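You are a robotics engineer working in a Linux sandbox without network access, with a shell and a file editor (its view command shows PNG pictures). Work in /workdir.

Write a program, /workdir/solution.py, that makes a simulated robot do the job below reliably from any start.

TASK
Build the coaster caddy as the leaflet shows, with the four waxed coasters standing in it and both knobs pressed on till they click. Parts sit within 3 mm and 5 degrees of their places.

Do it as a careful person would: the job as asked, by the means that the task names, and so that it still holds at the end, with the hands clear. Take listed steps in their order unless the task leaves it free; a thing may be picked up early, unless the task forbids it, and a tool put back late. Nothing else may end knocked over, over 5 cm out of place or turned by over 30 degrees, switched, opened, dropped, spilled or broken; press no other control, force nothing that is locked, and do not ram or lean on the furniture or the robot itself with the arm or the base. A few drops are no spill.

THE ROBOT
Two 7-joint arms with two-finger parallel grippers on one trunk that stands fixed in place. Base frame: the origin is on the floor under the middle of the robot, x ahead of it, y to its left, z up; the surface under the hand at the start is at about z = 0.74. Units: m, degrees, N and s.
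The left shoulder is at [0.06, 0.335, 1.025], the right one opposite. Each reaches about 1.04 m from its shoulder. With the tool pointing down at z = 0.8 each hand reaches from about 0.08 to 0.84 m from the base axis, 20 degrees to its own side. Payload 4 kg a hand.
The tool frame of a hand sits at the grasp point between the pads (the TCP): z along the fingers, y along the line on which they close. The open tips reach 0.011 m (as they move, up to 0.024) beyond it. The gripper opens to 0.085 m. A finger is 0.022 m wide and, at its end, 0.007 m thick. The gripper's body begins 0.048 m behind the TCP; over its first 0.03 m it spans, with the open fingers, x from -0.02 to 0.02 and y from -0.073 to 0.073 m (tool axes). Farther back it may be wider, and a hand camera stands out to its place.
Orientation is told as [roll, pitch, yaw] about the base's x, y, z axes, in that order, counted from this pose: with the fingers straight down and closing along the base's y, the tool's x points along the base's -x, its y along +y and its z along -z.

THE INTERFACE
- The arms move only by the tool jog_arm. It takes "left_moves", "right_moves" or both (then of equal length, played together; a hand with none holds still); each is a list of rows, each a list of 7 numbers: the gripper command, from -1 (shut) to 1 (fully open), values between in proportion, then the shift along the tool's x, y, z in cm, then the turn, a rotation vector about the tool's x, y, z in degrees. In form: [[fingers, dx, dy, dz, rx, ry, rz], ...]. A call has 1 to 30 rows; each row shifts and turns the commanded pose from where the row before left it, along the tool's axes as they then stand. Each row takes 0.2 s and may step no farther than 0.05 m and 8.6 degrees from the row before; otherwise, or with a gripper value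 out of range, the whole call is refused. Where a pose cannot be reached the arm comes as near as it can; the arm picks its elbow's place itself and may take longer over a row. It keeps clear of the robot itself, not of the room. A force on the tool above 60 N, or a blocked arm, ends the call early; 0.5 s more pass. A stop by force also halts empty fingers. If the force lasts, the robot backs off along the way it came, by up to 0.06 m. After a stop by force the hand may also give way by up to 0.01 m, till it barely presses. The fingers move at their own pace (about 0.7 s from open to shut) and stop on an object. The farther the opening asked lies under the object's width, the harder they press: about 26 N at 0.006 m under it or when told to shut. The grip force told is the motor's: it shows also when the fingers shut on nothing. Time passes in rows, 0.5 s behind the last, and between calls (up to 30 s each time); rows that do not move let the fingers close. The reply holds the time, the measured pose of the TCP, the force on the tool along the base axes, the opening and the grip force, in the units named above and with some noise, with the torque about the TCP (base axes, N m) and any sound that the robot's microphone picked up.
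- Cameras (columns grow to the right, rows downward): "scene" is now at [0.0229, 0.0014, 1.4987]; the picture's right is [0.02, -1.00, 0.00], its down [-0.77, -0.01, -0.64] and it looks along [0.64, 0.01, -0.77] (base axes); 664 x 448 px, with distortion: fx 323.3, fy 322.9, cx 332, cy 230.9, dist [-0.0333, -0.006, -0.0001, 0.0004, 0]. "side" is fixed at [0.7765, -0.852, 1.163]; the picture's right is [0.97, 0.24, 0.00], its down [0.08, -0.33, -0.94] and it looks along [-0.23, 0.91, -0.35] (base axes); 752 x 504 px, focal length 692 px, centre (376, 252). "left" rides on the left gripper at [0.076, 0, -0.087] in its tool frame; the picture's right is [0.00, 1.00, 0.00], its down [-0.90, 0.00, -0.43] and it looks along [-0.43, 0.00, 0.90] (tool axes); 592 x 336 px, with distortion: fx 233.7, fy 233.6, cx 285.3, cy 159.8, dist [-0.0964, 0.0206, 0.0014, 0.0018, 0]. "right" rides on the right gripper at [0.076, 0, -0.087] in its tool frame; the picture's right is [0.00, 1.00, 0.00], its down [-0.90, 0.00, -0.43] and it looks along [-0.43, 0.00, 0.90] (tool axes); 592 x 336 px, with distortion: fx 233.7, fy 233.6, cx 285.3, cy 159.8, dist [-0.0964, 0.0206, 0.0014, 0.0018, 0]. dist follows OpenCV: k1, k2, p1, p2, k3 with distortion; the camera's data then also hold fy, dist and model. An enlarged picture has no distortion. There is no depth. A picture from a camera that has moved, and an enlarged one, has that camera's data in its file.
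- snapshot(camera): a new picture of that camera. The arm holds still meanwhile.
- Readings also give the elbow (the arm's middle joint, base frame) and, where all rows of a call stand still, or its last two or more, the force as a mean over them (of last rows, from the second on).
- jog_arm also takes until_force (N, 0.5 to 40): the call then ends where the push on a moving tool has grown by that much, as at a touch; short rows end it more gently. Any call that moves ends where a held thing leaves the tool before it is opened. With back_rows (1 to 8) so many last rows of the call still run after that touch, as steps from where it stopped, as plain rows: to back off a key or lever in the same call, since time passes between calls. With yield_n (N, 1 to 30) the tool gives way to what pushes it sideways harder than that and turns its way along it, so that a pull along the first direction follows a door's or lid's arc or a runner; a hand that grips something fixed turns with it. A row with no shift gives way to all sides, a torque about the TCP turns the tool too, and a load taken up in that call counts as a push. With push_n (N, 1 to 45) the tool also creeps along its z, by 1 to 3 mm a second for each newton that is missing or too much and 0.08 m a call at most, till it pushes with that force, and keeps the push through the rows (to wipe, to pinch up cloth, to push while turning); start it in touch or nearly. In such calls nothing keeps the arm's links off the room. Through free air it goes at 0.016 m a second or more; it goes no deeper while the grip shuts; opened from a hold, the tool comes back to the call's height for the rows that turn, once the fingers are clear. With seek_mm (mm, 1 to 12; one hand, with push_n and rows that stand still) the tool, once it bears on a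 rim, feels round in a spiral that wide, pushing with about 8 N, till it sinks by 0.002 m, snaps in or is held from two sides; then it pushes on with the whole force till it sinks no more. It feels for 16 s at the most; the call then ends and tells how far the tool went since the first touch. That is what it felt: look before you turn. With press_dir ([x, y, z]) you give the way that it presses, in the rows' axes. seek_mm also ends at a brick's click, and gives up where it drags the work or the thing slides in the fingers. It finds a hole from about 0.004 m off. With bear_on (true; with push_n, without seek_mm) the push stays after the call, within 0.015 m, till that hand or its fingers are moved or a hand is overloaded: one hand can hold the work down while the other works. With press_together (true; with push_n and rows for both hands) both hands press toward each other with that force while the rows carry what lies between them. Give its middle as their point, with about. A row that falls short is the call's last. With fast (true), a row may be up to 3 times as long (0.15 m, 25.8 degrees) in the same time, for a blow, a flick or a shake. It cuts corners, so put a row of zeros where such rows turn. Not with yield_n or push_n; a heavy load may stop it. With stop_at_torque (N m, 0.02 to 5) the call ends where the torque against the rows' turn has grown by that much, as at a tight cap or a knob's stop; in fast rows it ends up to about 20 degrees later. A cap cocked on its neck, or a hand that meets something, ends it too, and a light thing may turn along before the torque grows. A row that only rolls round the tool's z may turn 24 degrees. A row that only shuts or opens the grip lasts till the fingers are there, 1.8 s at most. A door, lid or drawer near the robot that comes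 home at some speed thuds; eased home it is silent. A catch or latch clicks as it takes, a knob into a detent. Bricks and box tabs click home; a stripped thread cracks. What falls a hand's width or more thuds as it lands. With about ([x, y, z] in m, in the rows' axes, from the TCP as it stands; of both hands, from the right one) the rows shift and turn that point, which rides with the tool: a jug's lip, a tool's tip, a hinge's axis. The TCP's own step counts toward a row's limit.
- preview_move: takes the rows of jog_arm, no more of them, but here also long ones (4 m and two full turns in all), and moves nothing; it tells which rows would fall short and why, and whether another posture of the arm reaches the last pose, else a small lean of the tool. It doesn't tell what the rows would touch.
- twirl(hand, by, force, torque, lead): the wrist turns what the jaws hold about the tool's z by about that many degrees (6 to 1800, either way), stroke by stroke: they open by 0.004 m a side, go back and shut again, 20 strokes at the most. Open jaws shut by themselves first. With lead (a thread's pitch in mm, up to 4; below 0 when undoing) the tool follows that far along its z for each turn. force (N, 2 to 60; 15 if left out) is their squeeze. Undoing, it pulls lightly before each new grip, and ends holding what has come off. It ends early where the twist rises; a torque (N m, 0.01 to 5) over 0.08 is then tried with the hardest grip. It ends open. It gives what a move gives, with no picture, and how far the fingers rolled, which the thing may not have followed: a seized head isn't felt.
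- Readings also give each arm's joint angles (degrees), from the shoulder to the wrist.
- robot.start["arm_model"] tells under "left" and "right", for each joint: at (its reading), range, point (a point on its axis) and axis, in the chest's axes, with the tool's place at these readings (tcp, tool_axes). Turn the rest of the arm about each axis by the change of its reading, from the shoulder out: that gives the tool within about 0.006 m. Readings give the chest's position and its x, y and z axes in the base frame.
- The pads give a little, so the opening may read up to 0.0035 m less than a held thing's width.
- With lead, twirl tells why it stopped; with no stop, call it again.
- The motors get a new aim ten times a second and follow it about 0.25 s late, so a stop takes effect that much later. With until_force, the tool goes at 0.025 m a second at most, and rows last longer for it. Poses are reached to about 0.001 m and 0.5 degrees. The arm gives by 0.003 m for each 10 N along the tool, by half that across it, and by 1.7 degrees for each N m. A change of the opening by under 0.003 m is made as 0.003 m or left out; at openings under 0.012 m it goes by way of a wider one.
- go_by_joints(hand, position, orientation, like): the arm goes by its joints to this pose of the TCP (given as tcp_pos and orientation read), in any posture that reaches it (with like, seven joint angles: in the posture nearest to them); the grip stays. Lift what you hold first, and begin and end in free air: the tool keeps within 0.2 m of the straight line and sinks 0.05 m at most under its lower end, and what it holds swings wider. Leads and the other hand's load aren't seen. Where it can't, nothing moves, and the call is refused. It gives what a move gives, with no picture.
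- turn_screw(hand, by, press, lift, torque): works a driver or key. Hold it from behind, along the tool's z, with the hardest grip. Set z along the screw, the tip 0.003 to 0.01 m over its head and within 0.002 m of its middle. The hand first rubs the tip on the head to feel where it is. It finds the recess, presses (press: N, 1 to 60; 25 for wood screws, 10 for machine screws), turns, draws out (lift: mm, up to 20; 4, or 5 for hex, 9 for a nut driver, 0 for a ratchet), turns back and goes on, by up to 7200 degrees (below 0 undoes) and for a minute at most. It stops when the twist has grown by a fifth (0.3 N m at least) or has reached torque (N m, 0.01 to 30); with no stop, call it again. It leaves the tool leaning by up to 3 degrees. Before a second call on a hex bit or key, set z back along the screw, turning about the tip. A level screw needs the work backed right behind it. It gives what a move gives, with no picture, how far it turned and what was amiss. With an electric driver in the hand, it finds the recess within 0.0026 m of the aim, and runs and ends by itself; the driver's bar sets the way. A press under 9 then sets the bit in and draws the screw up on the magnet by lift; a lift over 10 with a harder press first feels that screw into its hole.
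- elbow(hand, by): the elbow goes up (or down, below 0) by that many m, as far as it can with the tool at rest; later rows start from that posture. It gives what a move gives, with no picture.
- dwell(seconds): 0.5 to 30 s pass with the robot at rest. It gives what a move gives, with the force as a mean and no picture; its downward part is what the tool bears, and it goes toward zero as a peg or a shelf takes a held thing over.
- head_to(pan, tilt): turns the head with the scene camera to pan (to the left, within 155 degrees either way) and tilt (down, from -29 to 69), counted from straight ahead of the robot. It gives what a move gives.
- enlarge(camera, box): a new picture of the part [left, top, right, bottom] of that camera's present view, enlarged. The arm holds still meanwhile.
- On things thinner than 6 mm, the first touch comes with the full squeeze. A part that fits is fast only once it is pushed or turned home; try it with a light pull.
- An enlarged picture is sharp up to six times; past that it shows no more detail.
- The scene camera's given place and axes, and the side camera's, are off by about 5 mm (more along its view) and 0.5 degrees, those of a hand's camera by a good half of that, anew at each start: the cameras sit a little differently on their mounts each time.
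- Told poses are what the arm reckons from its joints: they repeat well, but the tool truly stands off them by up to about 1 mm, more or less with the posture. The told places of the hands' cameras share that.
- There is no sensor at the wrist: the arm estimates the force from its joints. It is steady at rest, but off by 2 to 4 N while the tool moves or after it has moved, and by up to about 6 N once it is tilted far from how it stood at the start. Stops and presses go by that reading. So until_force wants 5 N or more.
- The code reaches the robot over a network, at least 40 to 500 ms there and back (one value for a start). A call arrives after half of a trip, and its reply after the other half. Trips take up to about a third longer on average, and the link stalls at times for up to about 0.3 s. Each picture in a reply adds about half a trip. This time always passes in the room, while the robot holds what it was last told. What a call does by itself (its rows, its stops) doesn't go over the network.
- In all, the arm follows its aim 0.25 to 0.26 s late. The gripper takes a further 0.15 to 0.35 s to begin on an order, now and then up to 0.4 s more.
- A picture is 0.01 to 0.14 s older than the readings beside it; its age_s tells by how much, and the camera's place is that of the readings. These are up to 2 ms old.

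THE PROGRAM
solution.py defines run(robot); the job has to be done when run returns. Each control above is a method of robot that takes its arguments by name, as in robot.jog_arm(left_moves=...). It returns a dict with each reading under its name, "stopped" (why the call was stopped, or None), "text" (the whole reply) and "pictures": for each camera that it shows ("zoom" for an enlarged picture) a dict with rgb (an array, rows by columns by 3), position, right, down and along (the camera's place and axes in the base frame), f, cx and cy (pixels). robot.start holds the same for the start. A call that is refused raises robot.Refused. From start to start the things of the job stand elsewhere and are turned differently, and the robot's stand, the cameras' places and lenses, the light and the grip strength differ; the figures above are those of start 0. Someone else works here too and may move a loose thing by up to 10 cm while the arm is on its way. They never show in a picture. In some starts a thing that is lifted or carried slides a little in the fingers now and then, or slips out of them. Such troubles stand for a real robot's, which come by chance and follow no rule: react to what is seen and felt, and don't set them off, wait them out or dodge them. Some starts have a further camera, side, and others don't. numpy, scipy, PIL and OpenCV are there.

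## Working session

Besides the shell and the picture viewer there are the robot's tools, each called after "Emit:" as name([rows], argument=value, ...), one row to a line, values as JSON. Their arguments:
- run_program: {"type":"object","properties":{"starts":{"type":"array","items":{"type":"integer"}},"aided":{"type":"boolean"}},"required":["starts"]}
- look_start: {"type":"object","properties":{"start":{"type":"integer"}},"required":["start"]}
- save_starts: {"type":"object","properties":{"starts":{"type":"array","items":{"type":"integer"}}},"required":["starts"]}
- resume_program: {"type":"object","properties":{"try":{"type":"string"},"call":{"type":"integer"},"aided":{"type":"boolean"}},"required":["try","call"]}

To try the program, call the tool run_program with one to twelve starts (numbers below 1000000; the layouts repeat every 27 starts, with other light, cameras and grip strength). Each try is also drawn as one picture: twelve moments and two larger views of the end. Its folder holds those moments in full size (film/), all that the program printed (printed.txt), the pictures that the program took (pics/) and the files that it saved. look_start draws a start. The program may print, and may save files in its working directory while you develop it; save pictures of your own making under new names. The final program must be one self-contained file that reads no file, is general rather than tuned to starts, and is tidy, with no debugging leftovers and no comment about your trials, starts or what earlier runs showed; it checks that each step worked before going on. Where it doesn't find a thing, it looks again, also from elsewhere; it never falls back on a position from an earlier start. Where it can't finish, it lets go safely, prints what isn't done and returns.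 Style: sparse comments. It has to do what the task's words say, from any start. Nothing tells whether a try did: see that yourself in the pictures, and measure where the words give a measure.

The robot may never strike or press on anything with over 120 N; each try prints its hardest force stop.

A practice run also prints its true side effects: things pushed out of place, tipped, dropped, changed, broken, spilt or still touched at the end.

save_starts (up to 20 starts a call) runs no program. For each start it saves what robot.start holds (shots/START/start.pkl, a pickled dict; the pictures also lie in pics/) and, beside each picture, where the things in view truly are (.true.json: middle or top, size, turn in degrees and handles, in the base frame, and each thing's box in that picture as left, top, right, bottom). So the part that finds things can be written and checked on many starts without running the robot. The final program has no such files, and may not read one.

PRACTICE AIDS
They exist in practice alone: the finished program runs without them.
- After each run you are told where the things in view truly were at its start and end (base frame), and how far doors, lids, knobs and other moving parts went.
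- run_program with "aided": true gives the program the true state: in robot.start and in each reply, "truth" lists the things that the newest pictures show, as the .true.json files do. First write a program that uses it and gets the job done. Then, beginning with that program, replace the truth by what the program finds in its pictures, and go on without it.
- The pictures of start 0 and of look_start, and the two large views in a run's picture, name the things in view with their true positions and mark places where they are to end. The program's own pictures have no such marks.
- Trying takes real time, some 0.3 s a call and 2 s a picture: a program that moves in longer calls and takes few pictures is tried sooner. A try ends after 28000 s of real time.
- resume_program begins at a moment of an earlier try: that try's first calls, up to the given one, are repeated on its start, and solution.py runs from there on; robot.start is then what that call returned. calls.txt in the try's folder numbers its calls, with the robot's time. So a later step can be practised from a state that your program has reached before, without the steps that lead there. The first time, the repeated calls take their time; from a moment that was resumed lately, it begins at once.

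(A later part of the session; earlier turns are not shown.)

Emit:
run_program(starts=[248,249,250,251,252,253,254,255,256,257,258,259])

```text
start 248: the program ran to its end; ended at 1061 s after 490 calls; force stops 0; side effects: none; picture: runs/078_start248/film.png
truly, at the start (base frame, m): caddy base middle [0.428, -0.176, 0.75], turned -90.0 degrees; waxed coaster middle [0.435, 0.149, 0.792], turned 0.0 degrees; waxed coaster middle [0.435, 0.103, 0.792], turned 0.0 degrees; waxed coaster middle [0.435, 0.057, 0.792], turned 0.0 degrees; waxed coaster middle [0.435, 0.011, 0.792], turned 0.0 degrees; caddy end piece middle [0.435, -0.323, 0.83], turned -90.0 degrees; caddy rail middle [0.236, 0.072, 0.751], turned -90.0 degrees; caddy end piece middle [0.435, -0.387, 0.83], turned -90.0 degrees; caddy rail middle [0.304, 0.105, 0.751], turned 84.0 degrees; caddy handle bar middle [0.296, -0.132, 0.746], turned -83.0 degrees; caddy knob middle [0.328, -0.273, 0.751], turned 63.0 degrees; caddy knob middle [0.467, -0.452, 0.751], turned 112.0 degrees; coaster caddy leaflet middle [0.631, -0.092, 0.873], turned -94.0 degrees; red hose plug middle [0.395, -0.528, 0.747], turned -90.0 degrees; red hose plug middle [0.395, -0.582, 0.747], turned -90.0 degrees; green hose plug middle [0.395, -0.64, 0.747], turned -90.0 degrees
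truly, at the end (base frame, m): caddy base middle [0.474, -0.214, 0.75], turned -97.0 degrees; waxed coaster middle [0.478, -0.175, 0.793], turned 172.0 degrees; waxed coaster middle [0.475, -0.201, 0.793], turned 173.0 degrees; waxed coaster middle [0.472, -0.227, 0.793], turned 173.0 degrees; waxed coaster middle [0.469, -0.253, 0.793], turned 83.0 degrees; caddy end piece middle [0.482, -0.149, 0.831], turned -98.0 degrees; caddy rail middle [0.528, -0.221, 0.787], turned -98.0 degrees; caddy end piece middle [0.465, -0.279, 0.831], turned -98.0 degrees; caddy rail middle [0.419, -0.207, 0.787], turned 82.0 degrees; caddy handle bar middle [0.474, -0.213, 0.898], turned -98.0 degrees; caddy knob middle [0.482, -0.149, 0.915], turned 86.0 degrees; caddy knob middle [0.465, -0.279, 0.915], turned 129.0 degrees; green trainer hose middle [0.303, -0.705, 0.744]; red trainer hose middle [0.303, -0.593, 0.744]; green hose plug middle [0.395, -0.694, 0.747], turned -90.0 degrees; green hose plug middle [0.395, -0.64, 0.747], turned -90.0 degrees

start 249: the program ran to its end; ended at 759 s after 322 calls; force stops 0; side effects: none; picture: runs/078_start249/film.png
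truly, at the start (base frame, m): caddy base middle [0.509, 0.028, 0.75], turned 177.0 degrees; waxed coaster middle [0.535, 0.299, 0.792], turned 0.0 degrees; waxed coaster middle [0.535, 0.253, 0.792], turned 0.0 degrees; waxed coaster middle [0.535, 0.207, 0.792], turned 0.0 degrees; waxed coaster middle [0.535, 0.161, 0.792], turned 0.0 degrees; caddy end piece middle [0.535, -0.173, 0.83], turned -90.0 degrees; caddy rail middle [0.385, 0.213, 0.751], turned 103.0 degrees; caddy end piece middle [0.535, -0.237, 0.83], turned -90.0 degrees; caddy rail middle [0.367, 0.021, 0.751], turned -73.0 degrees; caddy handle bar middle [0.398, -0.257, 0.746], turned -65.0 degrees; caddy knob middle [0.476, -0.106, 0.751], turned 128.0 degrees; caddy knob middle [0.594, -0.323, 0.751], turned 1.0 degrees; coaster caddy leaflet middle [0.731, 0.076, 0.873], turned -92.0 degrees; red hose plug middle [0.495, -0.378, 0.747], turned -90.0 degrees; red hose plug middle [0.495, -0.432, 0.747], turned -90.0 degrees; red trainer hose middle [0.403, -0.443, 0.744]
truly, at the end (base frame, m): caddy base middle [0.512, 0.033, 0.75], turned 178.0 degrees; waxed coaster middle [0.551, 0.032, 0.793], turned 88.0 degrees; waxed coaster middle [0.525, 0.033, 0.793], turned 88.0 degrees; waxed coaster middle [0.498, 0.034, 0.793], turned 88.0 degrees; waxed coaster middle [0.473, 0.033, 0.793], turned 89.0 degrees; caddy end piece middle [0.446, 0.035, 0.831], turned 179.0 degrees; caddy rail middle [0.514, 0.089, 0.787], turned 178.0 degrees; caddy end piece middle [0.578, 0.032, 0.831], turned -1.0 degrees; caddy rail middle [0.51, -0.022, 0.787], turned -2.0 degrees; caddy handle bar middle [0.512, 0.033, 0.898], turned -1.0 degrees; caddy knob middle [0.446, 0.035, 0.915], turned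 157.0 degrees; caddy knob middle [0.578, 0.032, 0.915], turned 59.0 degrees

start 250: the program ran to its end; ended at 761 s after 353 calls; force stops 0; side effects: none; picture: runs/078_start250/film.png
truly, at the start (base frame, m): caddy base middle [0.46, -0.092, 0.75], turned 81.0 degrees; waxed coaster middle [0.485, 0.199, 0.792], turned 0.0 degrees; waxed coaster middle [0.485, 0.153, 0.792], turned 0.0 degrees; waxed coaster middle [0.485, 0.107, 0.792], turned 0.0 degrees; waxed coaster middle [0.485, 0.061, 0.792], turned 0.0 degrees; caddy end piece middle [0.485, -0.273, 0.83], turned -90.0 degrees; caddy rail middle [0.298, 0.094, 0.751], turned -102.0 degrees; caddy end piece middle [0.485, -0.337, 0.83], turned -90.0 degrees; caddy rail middle [0.366, 0.11, 0.751], turned -106.0 degrees; caddy handle bar middle [0.311, -0.162, 0.746], turned -103.0 degrees; caddy knob middle [0.405, -0.218, 0.751], turned -170.0 degrees; caddy knob middle [0.372, -0.291, 0.751], turned 72.0 degrees; coaster caddy leaflet middle [0.679, -0.083, 0.873], turned -86.0 degrees; red hose plug middle [0.445, -0.478, 0.747], turned -90.0 degrees; red hose plug middle [0.445, -0.532, 0.747], turned -90.0 degrees; red trainer hose middle [0.353, -0.543, 0.744]
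truly, at the end (base frame, m): caddy base middle [0.455, -0.092, 0.75], turned 81.0 degrees; waxed coaster middle [0.448, -0.13, 0.793], turned -9.0 degrees; waxed coaster middle [0.452, -0.105, 0.793], turned -9.0 degrees; waxed coaster middle [0.457, -0.079, 0.793], turned -9.0 degrees; waxed coaster middle [0.461, -0.053, 0.793], turned -9.0 degrees; caddy end piece middle [0.466, -0.027, 0.831], turned -99.0 degrees; caddy rail middle [0.401, -0.083, 0.787], turned -99.0 degrees; caddy end piece middle [0.444, -0.157, 0.831], turned -99.0 degrees; caddy rail middle [0.509, -0.101, 0.787], turned -99.0 degrees; caddy handle bar middle [0.455, -0.092, 0.898], turned -99.0 degrees; caddy knob middle [0.466, -0.027, 0.915], turned -148.0 degrees; caddy knob middle [0.445, -0.157, 0.915], turned 93.0 degrees; green trainer hose middle [0.353, -0.655, 0.744]

start 251: the program ran to its end; ended at 2469 s after 1133 calls; force stops 1, the hardest at 62 N; side effects: caddy knob1 on the floor; picture: runs/078_start251/film.png
truly, at the start (base frame, m): caddy base middle [0.403, -0.169, 0.75], turned -65.0 degrees; waxed coaster middle [0.435, 0.149, 0.792], turned 0.0 degrees; waxed coaster middle [0.435, 0.103, 0.792], turned 0.0 degrees; waxed coaster middle [0.435, 0.057, 0.792], turned 0.0 degrees; waxed coaster middle [0.435, 0.011, 0.792], turned 0.0 degrees; caddy end piece middle [0.435, -0.323, 0.83], turned -90.0 degrees; caddy rail middle [0.256, 0.03, 0.751], turned -84.0 degrees; caddy end piece middle [0.435, -0.387, 0.83], turned -90.0 degrees; caddy rail middle [0.311, 0.041, 0.751], turned 77.0 degrees; caddy handle bar middle [0.248, -0.444, 0.746], turned 93.0 degrees; caddy knob middle [0.46, -0.483, 0.751], turned 130.0 degrees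; caddy knob middle [0.323, -0.371, 0.751], turned -129.0 degrees; red hose plug middle [0.395, -0.528, 0.747], turned -90.0 degrees; red hose plug middle [0.395, -0.582, 0.747], turned -90.0 degrees; green hose plug middle [0.395, -0.64, 0.747], turned -90.0 degrees; green hose plug middle [0.395, -0.694, 0.747], turned -90.0 degrees
truly, at the end (base frame, m): caddy base middle [0.409, -0.166, 0.75], turned -67.0 degrees; waxed coaster middle [0.424, -0.202, 0.793], turned 24.0 degrees; waxed coaster middle [0.415, -0.178, 0.793], turned 23.0 degrees; waxed coaster middle [0.405, -0.154, 0.793], turned 23.0 degrees; waxed coaster middle [0.393, -0.13, 0.793], turned 23.0 degrees; caddy end piece middle [0.383, -0.105, 0.831], turned -67.0 degrees; caddy rail middle [0.358, -0.188, 0.787], turned -67.0 degrees; caddy end piece middle [0.435, -0.227, 0.831], turned -67.0 degrees; caddy rail middle [0.46, -0.144, 0.787], turned 113.0 degrees; caddy handle bar middle [0.409, -0.166, 0.898], turned 113.0 degrees; caddy knob middle [0.435, -0.227, 0.915], turned 154.0 degrees; caddy knob middle [0.292, 0.143, 0.01], turned -107.0 degrees; green trainer hose middle [0.303, -0.705, 0.744]; red trainer hose middle [0.303, -0.593, 0.744]; green hose plug middle [0.395, -0.694, 0.747], turned -90.0 degrees; green hose plug middle [0.395, -0.64, 0.747], turned -90.0 degrees
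Stopped: the knob wasn't found. Not fitted: 1 x knob.

start 252: the program ran to its end; ended at 637 s after 309 calls; force stops 0; side effects: none; picture: runs/078_start252/film.png
truly, at the start (base frame, m): caddy base middle [0.529, -0.095, 0.75], turned 18.0 degrees; waxed coaster middle [0.535, 0.199, 0.792], turned 0.0 degrees; waxed coaster middle [0.535, 0.153, 0.792], turned 0.0 degrees; waxed coaster middle [0.535, 0.107, 0.792], turned 0.0 degrees; waxed coaster middle [0.535, 0.061, 0.792], turned 0.0 degrees; caddy end piece middle [0.535, -0.273, 0.83], turned -90.0 degrees; caddy rail middle [0.349, 0.134, 0.751], turned -93.0 degrees; caddy end piece middle [0.535, -0.337, 0.83], turned -90.0 degrees; caddy rail middle [0.421, 0.125, 0.751], turned -71.0 degrees; caddy handle bar middle [0.379, -0.125, 0.746], turned -90.0 degrees; caddy knob middle [0.675, -0.365, 0.751], turned 61.0 degrees; caddy knob middle [0.468, -0.395, 0.751], turned 156.0 degrees; red hose plug middle [0.495, -0.478, 0.747], turned -90.0 degrees; coaster caddy leaflet middle [0.746, -0.106, 0.873], turned -90.0 degrees; red hose plug middle [0.495, -0.532, 0.747], turned -90.0 degrees; red trainer hose middle [0.403, -0.543, 0.744]
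truly, at the end (base frame, m): caddy base middle [0.531, -0.089, 0.75], turned 19.0 degrees; waxed coaster middle [0.567, -0.077, 0.793], turned -72.0 degrees; waxed coaster middle [0.543, -0.084, 0.793], turned -72.0 degrees; waxed coaster middle [0.518, -0.093, 0.793], turned -71.0 degrees; waxed coaster middle [0.494, -0.101, 0.793], turned -71.0 degrees; caddy end piece middle [0.593, -0.068, 0.831], turned -161.0 degrees; caddy rail middle [0.513, -0.036, 0.787], turned -161.0 degrees; caddy end piece middle [0.468, -0.11, 0.831], turned 19.0 degrees; caddy rail middle [0.548, -0.141, 0.787], turned -162.0 degrees; caddy handle bar middle [0.531, -0.089, 0.898], turned -161.0 degrees; caddy knob middle [0.593, -0.068, 0.915], turned 79.0 degrees; caddy knob middle [0.468, -0.11, 0.915], turned -155.0 degrees; green trainer hose middle [0.403, -0.655, 0.744]

start 253: the program ran to its end; ended at 706 s after 352 calls; force stops 0; side effects: none; picture: runs/078_start253/film.png
truly, at the start (base frame, m): caddy base middle [0.545, -0.016, 0.75], turned -76.0 degrees; waxed coaster middle [0.535, 0.299, 0.792], turned 0.0 degrees; waxed coaster middle [0.535, 0.253, 0.792], turned 0.0 degrees; waxed coaster middle [0.535, 0.207, 0.792], turned 0.0 degrees; waxed coaster middle [0.535, 0.161, 0.792], turned 0.0 degrees; caddy end piece middle [0.535, -0.173, 0.83], turned -90.0 degrees; caddy rail middle [0.386, 0.225, 0.751], turned -89.0 degrees; caddy end piece middle [0.535, -0.237, 0.83], turned -90.0 degrees; caddy rail middle [0.337, 0.2, 0.751], turned -84.0 degrees; caddy handle bar middle [0.399, 0.009, 0.746], turned -97.0 degrees; caddy knob middle [0.438, -0.273, 0.751], turned -180.0 degrees; caddy knob middle [0.398, -0.166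, 0.751], turned 180.0 degrees; coaster caddy leaflet middle [0.75, 0.017, 0.873], turned -91.0 degrees; red hose plug middle [0.495, -0.378, 0.747], turned -90.0 degrees; red hose plug middle [0.495, -0.432, 0.747], turned -90.0 degrees
truly, at the end (base frame, m): caddy base middle [0.543, -0.016, 0.75], turned -77.0 degrees; waxed coaster middle [0.552, -0.053, 0.793], turned 13.0 degrees; waxed coaster middle [0.546, -0.028, 0.793], turned 13.0 degrees; waxed coaster middle [0.541, -0.003, 0.793], turned 13.0 degrees; waxed coaster middle [0.535, 0.022, 0.793], turned 13.0 degrees; caddy end piece middle [0.528, 0.049, 0.831], turned -77.0 degrees; caddy rail middle [0.49, -0.028, 0.787], turned -77.0 degrees; caddy end piece middle [0.559, -0.08, 0.831], turned -77.0 degrees; caddy rail middle [0.597, -0.003, 0.787], turned -77.0 degrees; caddy handle bar middle [0.543, -0.016, 0.898], turned -77.0 degrees; caddy knob middle [0.528, 0.049, 0.915], turned -167.0 degrees; caddy knob middle [0.559, -0.08, 0.915], turned -167.0 degrees

start 254: the program ran to its end; ended at 711 s after 332 calls; force stops 0; side effects: none; picture: runs/078_start254/film.png
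truly, at the start (base frame, m): caddy base middle [0.532, 0.032, 0.75], turned -90.0 degrees; waxed coaster middle [0.535, 0.299, 0.792], turned 0.0 degrees; waxed coaster middle [0.535, 0.253, 0.792], turned 0.0 degrees; waxed coaster middle [0.535, 0.207, 0.792], turned 0.0 degrees; waxed coaster middle [0.535, 0.161, 0.792], turned 0.0 degrees; caddy end piece middle [0.535, -0.173, 0.83], turned -90.0 degrees; caddy rail middle [0.372, 0.139, 0.751], turned -92.0 degrees; caddy end piece middle [0.535, -0.237, 0.83], turned -90.0 degrees; caddy rail middle [0.422, 0.196, 0.751], turned -85.0 degrees; caddy handle bar middle [0.393, -0.072, 0.746], turned -61.0 degrees; caddy knob middle [0.51, -0.307, 0.751], turned 37.0 degrees; caddy knob middle [0.515, -0.107, 0.751], turned -90.0 degrees; coaster caddy leaflet middle [0.72, -0.014, 0.873], turned -89.0 degrees; red hose plug middle [0.495, -0.378, 0.747], turned -90.0 degrees; red hose plug middle [0.495, -0.432, 0.747], turned -90.0 degrees; red trainer hose middle [0.403, -0.443, 0.744]
truly, at the end (base frame, m): caddy base middle [0.527, 0.033, 0.75], turned -91.0 degrees; waxed coaster middle [0.526, -0.006, 0.793], turned 0.0 degrees; waxed coaster middle [0.526, 0.02, 0.793], turned -1.0 degrees; waxed coaster middle [0.527, 0.046, 0.793], turned -1.0 degrees; waxed coaster middle [0.528, 0.072, 0.793], turned -1.0 degrees; caddy end piece middle [0.528, 0.099, 0.831], turned -91.0 degrees; caddy rail middle [0.472, 0.034, 0.787], turned -91.0 degrees; caddy end piece middle [0.526, -0.033, 0.831], turned -91.0 degrees; caddy rail middle [0.582, 0.033, 0.787], turned -90.0 degrees; caddy handle bar middle [0.527, 0.034, 0.898], turned -90.0 degrees; caddy knob middle [0.528, 0.099, 0.915], turned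 65.0 degrees; caddy knob middle [0.526, -0.033, 0.915], turned -91.0 degrees

start 255: the program ran to its end; ended at 731 s after 344 calls; force stops 0; side effects: none; picture: runs/078_start255/film.png
truly, at the start (base frame, m): caddy base middle [0.426, -0.101, 0.75], turned -88.0 degrees; waxed coaster middle [0.435, 0.199, 0.792], turned 0.0 degrees; waxed coaster middle [0.435, 0.153, 0.792], turned 0.0 degrees; waxed coaster middle [0.435, 0.107, 0.792], turned 0.0 degrees; waxed coaster middle [0.435, 0.061, 0.792], turned 0.0 degrees; caddy end piece middle [0.435, -0.273, 0.83], turned -90.0 degrees; caddy rail middle [0.27, 0.106, 0.751], turned -85.0 degrees; caddy end piece middle [0.435, -0.337, 0.83], turned -90.0 degrees; caddy rail middle [0.32, 0.068, 0.751], turned 85.0 degrees; caddy handle bar middle [0.27, -0.127, 0.746], turned -106.0 degrees; caddy knob middle [0.417, -0.402, 0.751], turned 158.0 degrees; caddy knob middle [0.276, -0.25, 0.751], turned 123.0 degrees; coaster caddy leaflet middle [0.637, -0.11, 0.873], turned -92.0 degrees; red hose plug middle [0.395, -0.478, 0.747], turned -90.0 degrees; red hose plug middle [0.395, -0.532, 0.747], turned -90.0 degrees
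truly, at the end (base frame, m): caddy base middle [0.433, -0.102, 0.75], turned -88.0 degrees; waxed coaster middle [0.432, -0.063, 0.793], turned -178.0 degrees; waxed coaster middle [0.433, -0.089, 0.793], turned -178.0 degrees; waxed coaster middle [0.433, -0.115, 0.793], turned -178.0 degrees; waxed coaster middle [0.434, -0.141, 0.793], turned 1.0 degrees; caddy end piece middle [0.431, -0.036, 0.831], turned -88.0 degrees; caddy rail middle [0.378, -0.104, 0.787], turned -89.0 degrees; caddy end piece middle [0.435, -0.168, 0.831], turned -88.0 degrees; caddy rail middle [0.489, -0.1, 0.787], turned 92.0 degrees; caddy handle bar middle [0.434, -0.102, 0.898], turned -88.0 degrees; caddy knob middle [0.435, -0.168, 0.915], turned -170.0 degrees; caddy knob middle [0.431, -0.036, 0.915], turned 155.0 degrees; green trainer hose middle [0.303, -0.655, 0.744]; red trainer hose middle [0.303, -0.543, 0.744]; green hose plug middle [0.395, -0.644, 0.747], turned -90.0 degrees

start 256: the program ran to its end; ended at 789 s after 371 calls; force stops 0; side effects: none; picture: runs/078_start256/film.png
truly, at the start (base frame, m): caddy base middle [0.449, -0.134, 0.75], turned -100.0 degrees; waxed coaster middle [0.435, 0.199, 0.792], turned 0.0 degrees; waxed coaster middle [0.435, 0.153, 0.792], turned 0.0 degrees; waxed coaster middle [0.435, 0.107, 0.792], turned 0.0 degrees; waxed coaster middle [0.435, 0.061, 0.792], turned 0.0 degrees; caddy end piece middle [0.435, -0.273, 0.83], turned -90.0 degrees; caddy rail middle [0.271, 0.123, 0.751], turned -65.0 degrees; caddy end piece middle [0.435, -0.337, 0.83], turned -90.0 degrees; caddy rail middle [0.34, 0.06, 0.751], turned -89.0 degrees; caddy handle bar middle [0.29, -0.096, 0.746],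 turned -90.0 degrees; caddy knob middle [0.304, -0.23, 0.751], turned 146.0 degrees; caddy knob middle [0.234, -0.079, 0.751], turned -170.0 degrees; coaster caddy leaflet middle [0.646, -0.056, 0.873], turned -89.0 degrees; red hose plug middle [0.395, -0.478, 0.747], turned -90.0 degrees; red hose plug middle [0.395, -0.532, 0.747], turned -90.0 degrees
truly, at the end (base frame, m): caddy base middle [0.449, -0.134, 0.75], turned -100.0 degrees; waxed coaster middle [0.443, -0.172, 0.793], turned -10.0 degrees; waxed coaster middle [0.447, -0.147, 0.793], turned -9.0 degrees; waxed coaster middle [0.452, -0.121, 0.793], turned -10.0 degrees; waxed coaster middle [0.457, -0.096, 0.793], turned -10.0 degrees; caddy end piece middle [0.461, -0.069, 0.831], turned -100.0 degrees; caddy rail middle [0.395, -0.124, 0.787], turned -100.0 degrees; caddy end piece middle [0.438, -0.199, 0.831], turned -100.0 degrees; caddy rail middle [0.504, -0.143, 0.787], turned -100.0 degrees; caddy handle bar middle [0.449, -0.134, 0.898], turned -100.0 degrees; caddy knob middle [0.438, -0.2, 0.915], turned 136.0 degrees; caddy knob middle [0.461, -0.069, 0.915], turned -179.0 degrees; green trainer hose middle [0.303, -0.655, 0.744]; red trainer hose middle [0.303, -0.543, 0.744]; green hose plug middle [0.395, -0.644, 0.747], turned -90.0 degrees

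start 257: the program ran to its end; ended at 830 s after 368 calls; force stops 0; side effects: none; picture: runs/078_start257/film.png
truly, at the start (base frame, m): caddy base middle [0.627, -0.101, 0.75], turned -100.0 degrees; waxed coaster middle [0.635, 0.199, 0.792], turned 0.0 degrees; waxed coaster middle [0.635, 0.153, 0.792], turned 0.0 degrees; waxed coaster middle [0.635, 0.107, 0.792], turned 0.0 degrees; waxed coaster middle [0.635, 0.061, 0.792], turned 0.0 degrees; caddy end piece middle [0.635, -0.273, 0.83], turned -90.0 degrees; caddy rail middle [0.456, 0.126, 0.751], turned -85.0 degrees; caddy end piece middle [0.635, -0.337, 0.83], turned -90.0 degrees; caddy rail middle [0.535, 0.096, 0.751], turned -93.0 degrees; caddy handle bar middle [0.494, -0.154, 0.746], turned 100.0 degrees; caddy knob middle [0.749, -0.363, 0.751], turned -60.0 degrees; caddy knob middle [0.531, -0.272, 0.751], turned -50.0 degrees; red hose plug middle [0.595, -0.478, 0.747], turned -90.0 degrees; red trainer hose middle [0.503, -0.543, 0.744]; red hose plug middle [0.595, -0.532, 0.747], turned -90.0 degrees; coaster caddy leaflet middle [0.845, -0.071, 0.873], turned -88.0 degrees
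truly, at the end (base frame, m): caddy base middle [0.625, -0.1, 0.75], turned -100.0 degrees; waxed coaster middle [0.618, -0.138, 0.793], turned -9.0 degrees; waxed coaster middle [0.623, -0.113, 0.793], turned -9.0 degrees; waxed coaster middle [0.628, -0.087, 0.793], turned -10.0 degrees; waxed coaster middle [0.632, -0.061, 0.793], turned -9.0 degrees; caddy end piece middle [0.637, -0.034, 0.831], turned -100.0 degrees; caddy rail middle [0.571, -0.09, 0.787], turned -99.0 degrees; caddy end piece middle [0.615, -0.165, 0.831], turned -100.0 degrees; caddy rail middle [0.68, -0.109, 0.787], turned -99.0 degrees; caddy handle bar middle [0.626, -0.1, 0.898], turned 81.0 degrees; caddy knob middle [0.637, -0.034, 0.915], turned -39.0 degrees; caddy knob middle [0.615, -0.165, 0.915], turned -47.0 degrees

start 258: the program ran to its end; ended at 1123 s after 506 calls; force stops 0; side effects: none; picture: runs/078_start258/film.png
truly, at the start (base frame, m): caddy base middle [0.435, -0.215, 0.75], turned 6.0 degrees; waxed coaster middle [0.435, 0.099, 0.792], turned 0.0 degrees; waxed coaster middle [0.435, 0.053, 0.792], turned 0.0 degrees; waxed coaster middle [0.435, 0.007, 0.792], turned 0.0 degrees; waxed coaster middle [0.435, -0.039, 0.792], turned 0.0 degrees; caddy end piece middle [0.435, -0.373, 0.83], turned -90.0 degrees; caddy rail middle [0.259, 0.021, 0.751], turned -78.0 degrees; caddy end piece middle [0.435, -0.437, 0.83], turned -90.0 degrees; caddy rail middle [0.323, 0.039, 0.751], turned -104.0 degrees; caddy handle bar middle [0.294, -0.338, 0.746], turned -81.0 degrees; caddy knob middle [0.446, -0.489, 0.751], turned 148.0 degrees; caddy knob middle [0.252, -0.494, 0.751], turned 120.0 degrees; coaster caddy leaflet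 middle [0.643, -0.189, 0.873], turned -89.0 degrees; red hose plug middle [0.395, -0.578, 0.747], turned -90.0 degrees; red hose plug middle [0.395, -0.632, 0.747], turned -90.0 degrees; green hose plug middle [0.395, -0.69, 0.747], turned -90.0 degrees
truly, at the end (base frame, m): caddy base middle [0.436, -0.216, 0.75], turned 4.0 degrees; waxed coaster middle [0.397, -0.22, 0.793], turned -86.0 degrees; waxed coaster middle [0.423, -0.217, 0.793], turned -86.0 degrees; waxed coaster middle [0.449, -0.216, 0.793], turned -86.0 degrees; waxed coaster middle [0.475, -0.214, 0.793], turned -86.0 degrees; caddy end piece middle [0.502, -0.211, 0.831], turned 4.0 degrees; caddy rail middle [0.432, -0.161, 0.787], turned 5.0 degrees; caddy end piece middle [0.37, -0.222, 0.831], turned -176.0 degrees; caddy rail middle [0.44, -0.272, 0.787], turned -175.0 degrees; caddy handle bar middle [0.436, -0.216, 0.898], turned 5.0 degrees; caddy knob middle [0.501, -0.211, 0.915], turned 144.0 degrees; caddy knob middle [0.371, -0.222, 0.915], turned 153.0 degrees; green trainer hose middle [0.303, -0.755, 0.744]; red trainer hose middle [0.303, -0.643, 0.744]; green hose plug middle [0.395, -0.744, 0.747], turned -90.0 degrees; green hose plug middle [0.395, -0.69, 0.747], turned -90.0 degrees

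start 259: the program ran to its end; ended at 734 s after 319 calls; force stops 0; side effects: none; picture: runs/078_start259/film.png
truly, at the start (base frame, m): caddy base middle [0.447, -0.208, 0.75], turned -97.0 degrees; waxed coaster middle [0.485, 0.149, 0.792], turned 0.0 degrees; waxed coaster middle [0.485, 0.103, 0.792], turned 0.0 degrees; waxed coaster middle [0.485, 0.057, 0.792], turned 0.0 degrees; waxed coaster middle [0.485, 0.011, 0.792], turned 0.0 degrees; caddy end piece middle [0.485, -0.323, 0.83], turned -90.0 degrees; caddy rail middle [0.291, -0.089, 0.751], turned 96.0 degrees; caddy end piece middle [0.485, -0.387, 0.83], turned -90.0 degrees; caddy rail middle [0.376, 0.075, 0.751], turned -73.0 degrees; caddy handle bar middle [0.34, -0.15, 0.746], turned -90.0 degrees; caddy knob middle [0.299, -0.37, 0.751], turned 160.0 degrees; caddy knob middle [0.348, -0.355, 0.751], turned -164.0 degrees; red hose plug middle [0.445, -0.528, 0.747], turned -90.0 degrees; coaster caddy leaflet middle [0.679, -0.168, 0.873], turned -92.0 degrees; red hose plug middle [0.445, -0.582, 0.747], turned -90.0 degrees; red trainer hose middle [0.353, -0.593, 0.744]
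truly, at the end (base frame, m): caddy base middle [0.444, -0.207, 0.75], turned -96.0 degrees; waxed coaster middle [0.439, -0.246, 0.793], turned -6.0 degrees; waxed coaster middle [0.442, -0.22, 0.793], turned -6.0 degrees; waxed coaster middle [0.445, -0.194, 0.793], turned -6.0 degrees; waxed coaster middle [0.448, -0.168, 0.793], turned -6.0 degrees; caddy end piece middle [0.45, -0.142, 0.831], turned -96.0 degrees; caddy rail middle [0.388, -0.201, 0.787], turned 84.0 degrees; caddy end piece middle [0.436, -0.273, 0.831], turned -96.0 degrees; caddy rail middle [0.498, -0.213, 0.787], turned -96.0 degrees; caddy handle bar middle [0.443, -0.207, 0.898], turned -96.0 degrees; caddy knob middle [0.45, -0.142, 0.915], turned 127.0 degrees; caddy knob middle [0.436, -0.273, 0.915], turned -170.0 degrees; green trainer hose middle [0.353, -0.705, 0.744]; red trainer hose middle [0.353, -0.593, 0.744]
```

```bash
cd /workdir; cp solution.py final_v16.py; ls runs | tail -12
```

```text
078_start248
078_start249
078_start250
078_start251
078_start252
078_start253
078_start254
078_start255
078_start256
078_start257
078_start258
078_start259
```

View /workdir/runs/078_start255/film.png

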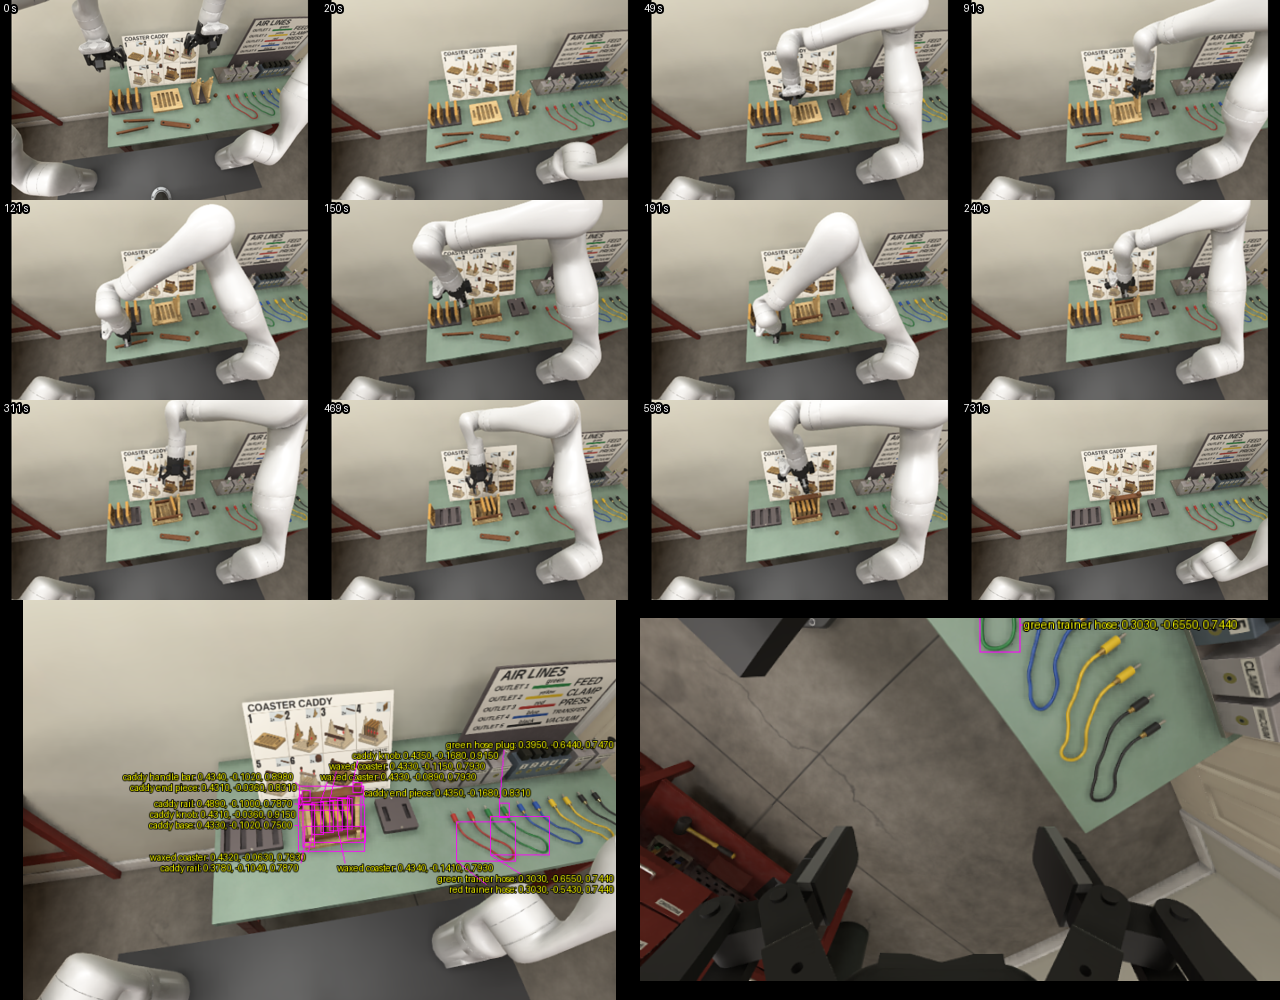

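```bash
cd /workdir && ls runs/078_start255 runs/078_start255/film; ls runs/078_start255/pics | grep png | tr '\n' ' '; echo; head -5 runs/078_start255/calls.txt | cut -c1-250; grep -n -i "force\b.*stop\|stopped\|thud" runs/078_start251/calls.txt | cut -c1-200 | head -20; for s in 248 251; do ls runs/078_start$s/pics | grep png | tr '\n' ' '; echo; done
```

```text
runs/078_start255:
calls.txt
film
film.png
pics
printed.txt
solution.py

runs/078_start255/film:
00_0s.png
01_20s.png
02_49s.png
03_91s.png
04_121s.png
05_150s.png
06_191s.png
07_240s.png
08_311s.png
09_469s.png
10_598s.png
11_731s.png
000_left.png 000_right.png 000_scene.png 000_side.png 006_scene.png 007_zoom.png 015_right.png 021_right.png 027_right.png 036_right.png 050_right.png 056_right.png 061_right.png 070_right.png 077_right.png 083_right.png 091_right.png 122_right.png 128_right.png 136_right.png 166_right.png 171_right.png 177_right.png 187_right.png 193_right.png 200_right.png 206_right.png 212_right.png 219_right.png 224_right.png 230_right.png 240_right.png 246_right.png 252_right.png 256_right.png 261_right.png 270_right.png 277_right.png 282_right.png 288_right.png 298_right.png 304_right.png 309_right.png 314_right.png 321_right.png 328_right.png 333_right.png 338_right.png 361_left.png 366_left.png 371_left.png 
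1 6.4 s jog_arm
2 11.2 s jog_arm
3 12.3 s head_to
4 12.4 s snapshot
5 12.5 s enlarge
000_left.png 000_right.png 000_scene.png 000_side.png 006_scene.png 007_zoom.png 015_right.png 021_right.png 027_right.png 036_right.png 043_right.png 050_right.png 055_right.png 064_right.png 071_right.png 077_right.png 085_right.png 117_right.png 122_right.png 130_right.png 160_right.png 166_right.png 172_right.png 185_scene.png 186_zoom.png 194_left.png 205_right.png 211_right.png 217_right.png 225_right.png 232_right.png 245_right.png 252_right.png 258_right.png 265_right.png 272_right.png 288_left.png 293_left.png 299_left.png 308_left.png 316_left.png 321_left.png 327_left.png 336_left.png 344_left.png 349_left.png 354_left.png 368_left.png 373_left.png 379_left.png 388_left.png 396_left.png 401_left.png 405_left.png 409_left.png 419_left.png 429_right.png 435_right.png 439_right.png 446_right.png 453_right.png 463_right.png 470_right.png 476_right.png 483_right.png 489_right.png 496_right.png 500_right.png 518_right.png 523_right.png 528_right.png 
000_left.png 000_right.png 000_scene.png 000_side.png 008_scene.png 009_zoom.png 017_right.png 023_right.png 029_right.png 039_right.png 046_right.png 052_right.png 057_right.png 066_right.png 080_right.png 086_right.png 092_right.png 098_right.png 1005_scene.png 1006_zoom.png 1012_left.png 1018_left.png 1024_left.png 1030_left.png 1039_right.png 1046_right.png 1052_right.png 1058_right.png 1064_right.png 1071_right.png 1077_right.png 1084_right.png 1090_right.png 1096_right.png 1102_right.png 1108_right.png 1113_scene.png 1114_zoom.png 1121_right.png 1128_right.png 1134_right.png 1140_right.png 1149_left.png 1155_left.png 1162_left.png 1168_left.png 1177_right.png 1184_right.png 1190_right.png 1197_right.png 129_right.png 135_right.png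 143_right.png 172_right.png 178_right.png 183_right.png 193_right.png 199_right.png 205_right.png 210_right.png 220_right.png 227_right.png 232_right.png 238_right.png 248_right.png 258_left.png 263_left.png 269_left.png 279_left.png 285_left.png 290_left.png 296_left.png 303_left.png 314_right.png 325_right.png 332_right.png 338_right.png 345_right.png 352_right.png 357_right.png 361_right.png 379_right.png 385_right.png 392_right.png 398_right.png 405_right.png 411_right.png 418_right.png 423_right.png 427_right.png 455_right.png 469_right.png 474_right.png 480_right.png 508_right.png 546_right.png 552_right.png 556_right.png 585_right.png 621_right.png 627_right.png 633_right.png 640_right.png 648_right.png 653_right.png 658_right.png 686_right.png 716_right.png 722_right.png 728_right.png 735_right.png 740_scene.png 741_zoom.png 747_right.png 754_right.png 760_right.png 766_right.png 775_left.png 781_left.png 787_left.png 795_left.png 805_right.png 811_right.png 818_right.png 824_right.png 830_right.png 837_right.png 843_right.png 849_right.png 854_scene.png 855_zoom.png 861_right.png 867_right.png 873_right.png 879_right.png 885_right.png 890_scene.png 891_zoom.png 897_left.png 903_left.png 910_left.png 921_left.png 930_right.png 937_right.png 943_right.png 950_right.png 956_right.png 962_right.png 968_right.png 975_right.png 981_right.png 987_right.png 993_right.png 999_right.png 
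```

```bash
cd /workdir && cat > tmp/mont.py <<'E'
import sys,cv2,numpy as np,glob,os
run=sys.argv[1]; K=float(os.environ.get('K',0.75)); C=int(os.environ.get('C',3))
ims=[]
for n in sys.argv[2:]:
    f=sorted(glob.glob('/workdir/runs/%s/pics/%s_*.png'%(run,n)))[0]
    im=cv2.resize(cv2.imread(f),(int(592*K),int(336*K)),interpolation=cv2.INTER_CUBIC); cv2.putText(im,n,(4,16),0,0.55,(255,255,0),2); ims.append(im)
while len(ims)%C: ims.append(ims[0]*0)
cv2.imwrite(os.environ.get('O','/workdir/tmp/o.png'),np.vstack([np.hstack(ims[i:i+C]) for i in range(0,len(ims),C)]))
E
O=tmp/o1.png python3 tmp/mont.py 078_start255 166 171 177 187 193 200 206 212 219 224 230 240 246 252 256 261 270 277 282 288 298
```

```text
(no output)
```

View /workdir/tmp/o1.png

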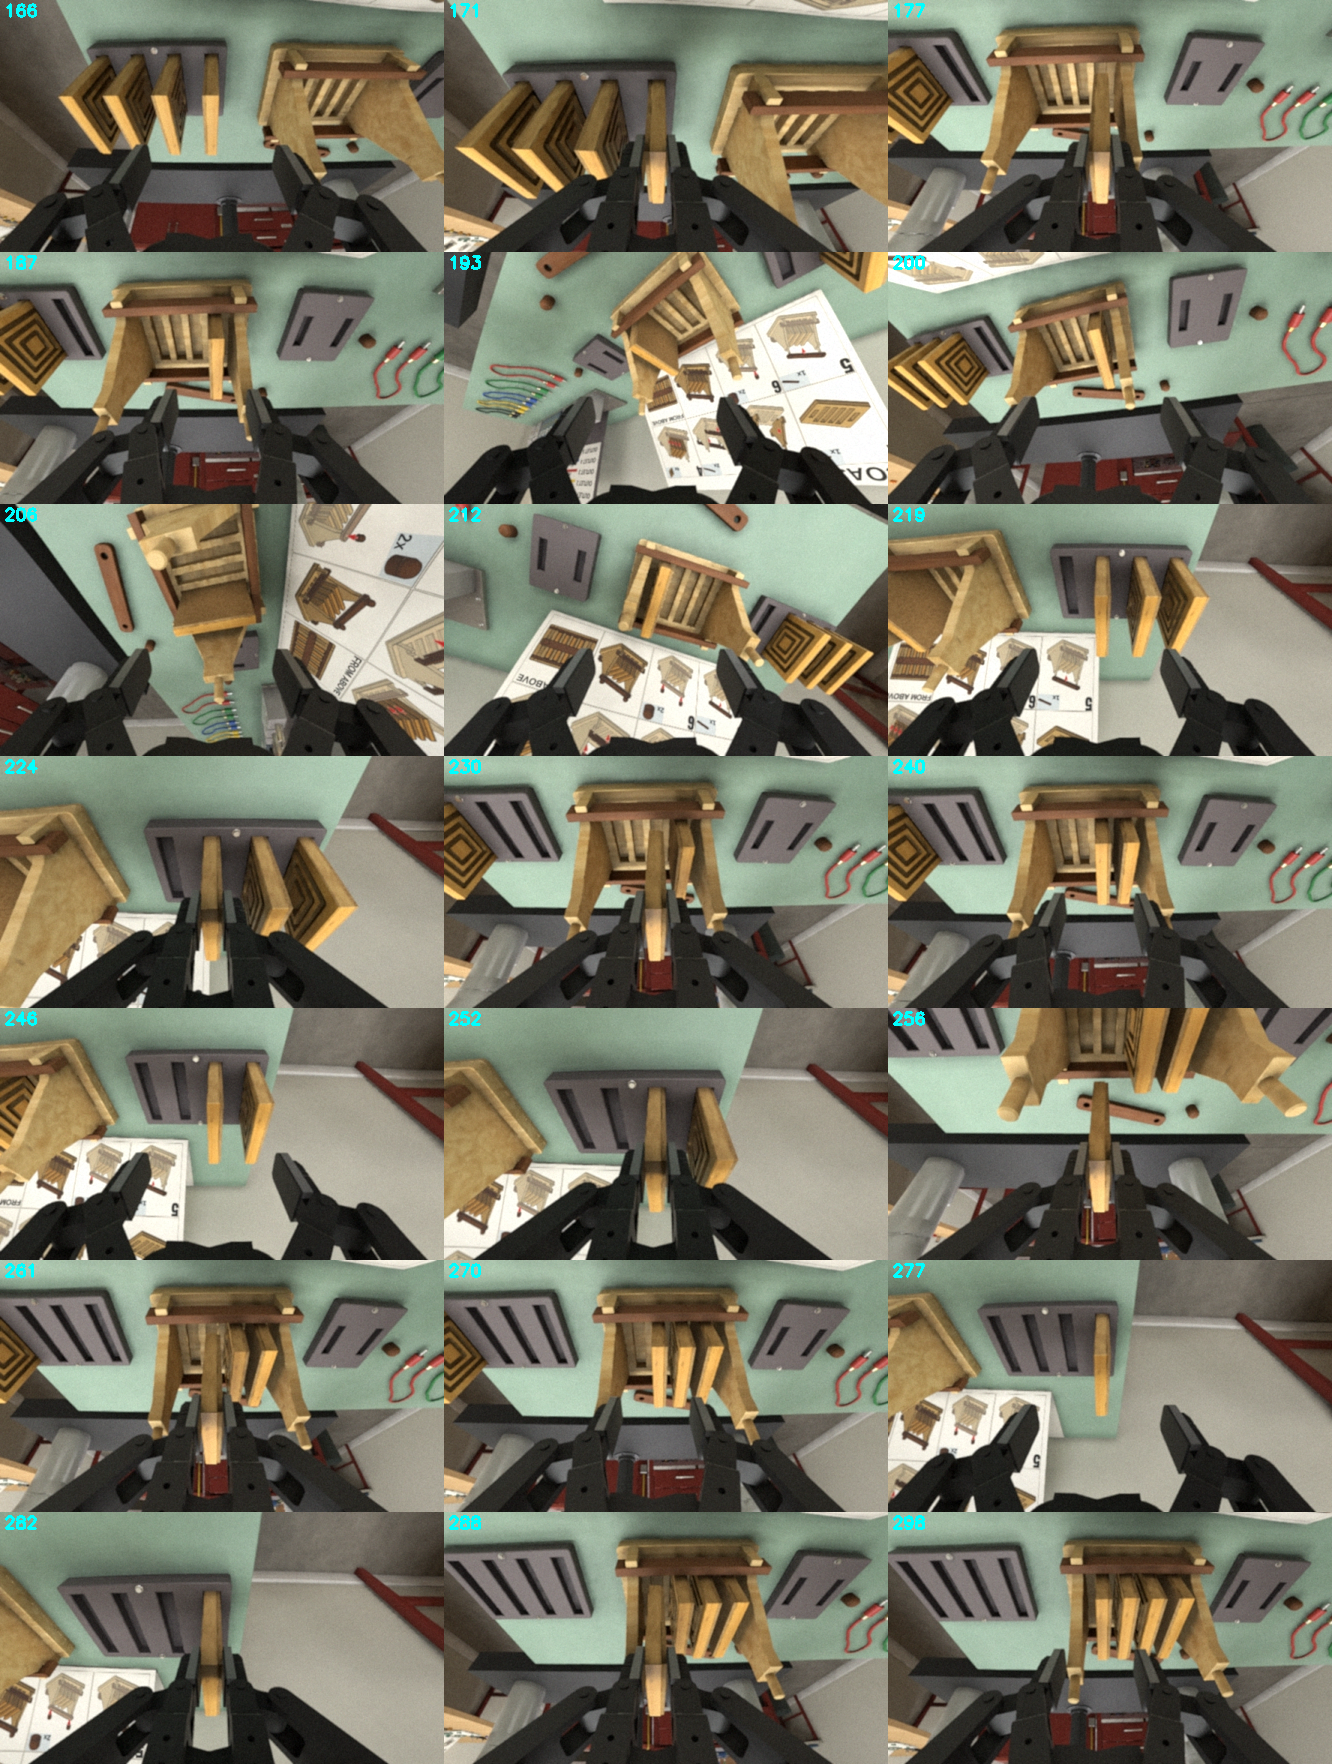

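```bash
cd /workdir && grep -n "^def engraving" -A28 dev/p2_vision.py dev/p4_kit.py | cut -d- -f3-; grep -n "find_stray\|self.spot, self.tried" dev/p5_job.py; O=tmp/o1.png K=0.7 python3 tmp/mont.py 078_start248 160 166 172 194 205 217 225 232 245 308 316 327 336 368 388 405 419 429 439 446 453
```

```text
dev/p2_vision.py:430:def engraving(pictures, T, screens):
    """For the two faces of a coaster, how much of a pattern shows there; None for a hidden face."""
    grid = np.array([(x, 0, z) for x in range(-36, 37, 2) for z in range(12, 84, 2)]) * MM
    amounts = []
    for side in (-1, 1):
        face, best = apply(T, grid + (0, side * 0.0075, 0)), (0.25, None)
        for picture in pictures:
            pixels = picture.project(face)
            free = picture.inside(pixels) & ~picture.hidden(face, screens)
            view = free.mean() * unit(picture.eye - face.mean(0)) @ T[:3, 1] * side
            if view > best[0]:
                best = (view, np.ptp(np.percentile(sample(picture.tones, pixels[None, free])[0, :, 0], (10, 80))))
        amounts.append(best[1])
    return amounts
227:        return len(pictures) > 1 and self.bench.find_stray(pictures, kind, spot)
752:        self.spot, self.tried = None, []
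```

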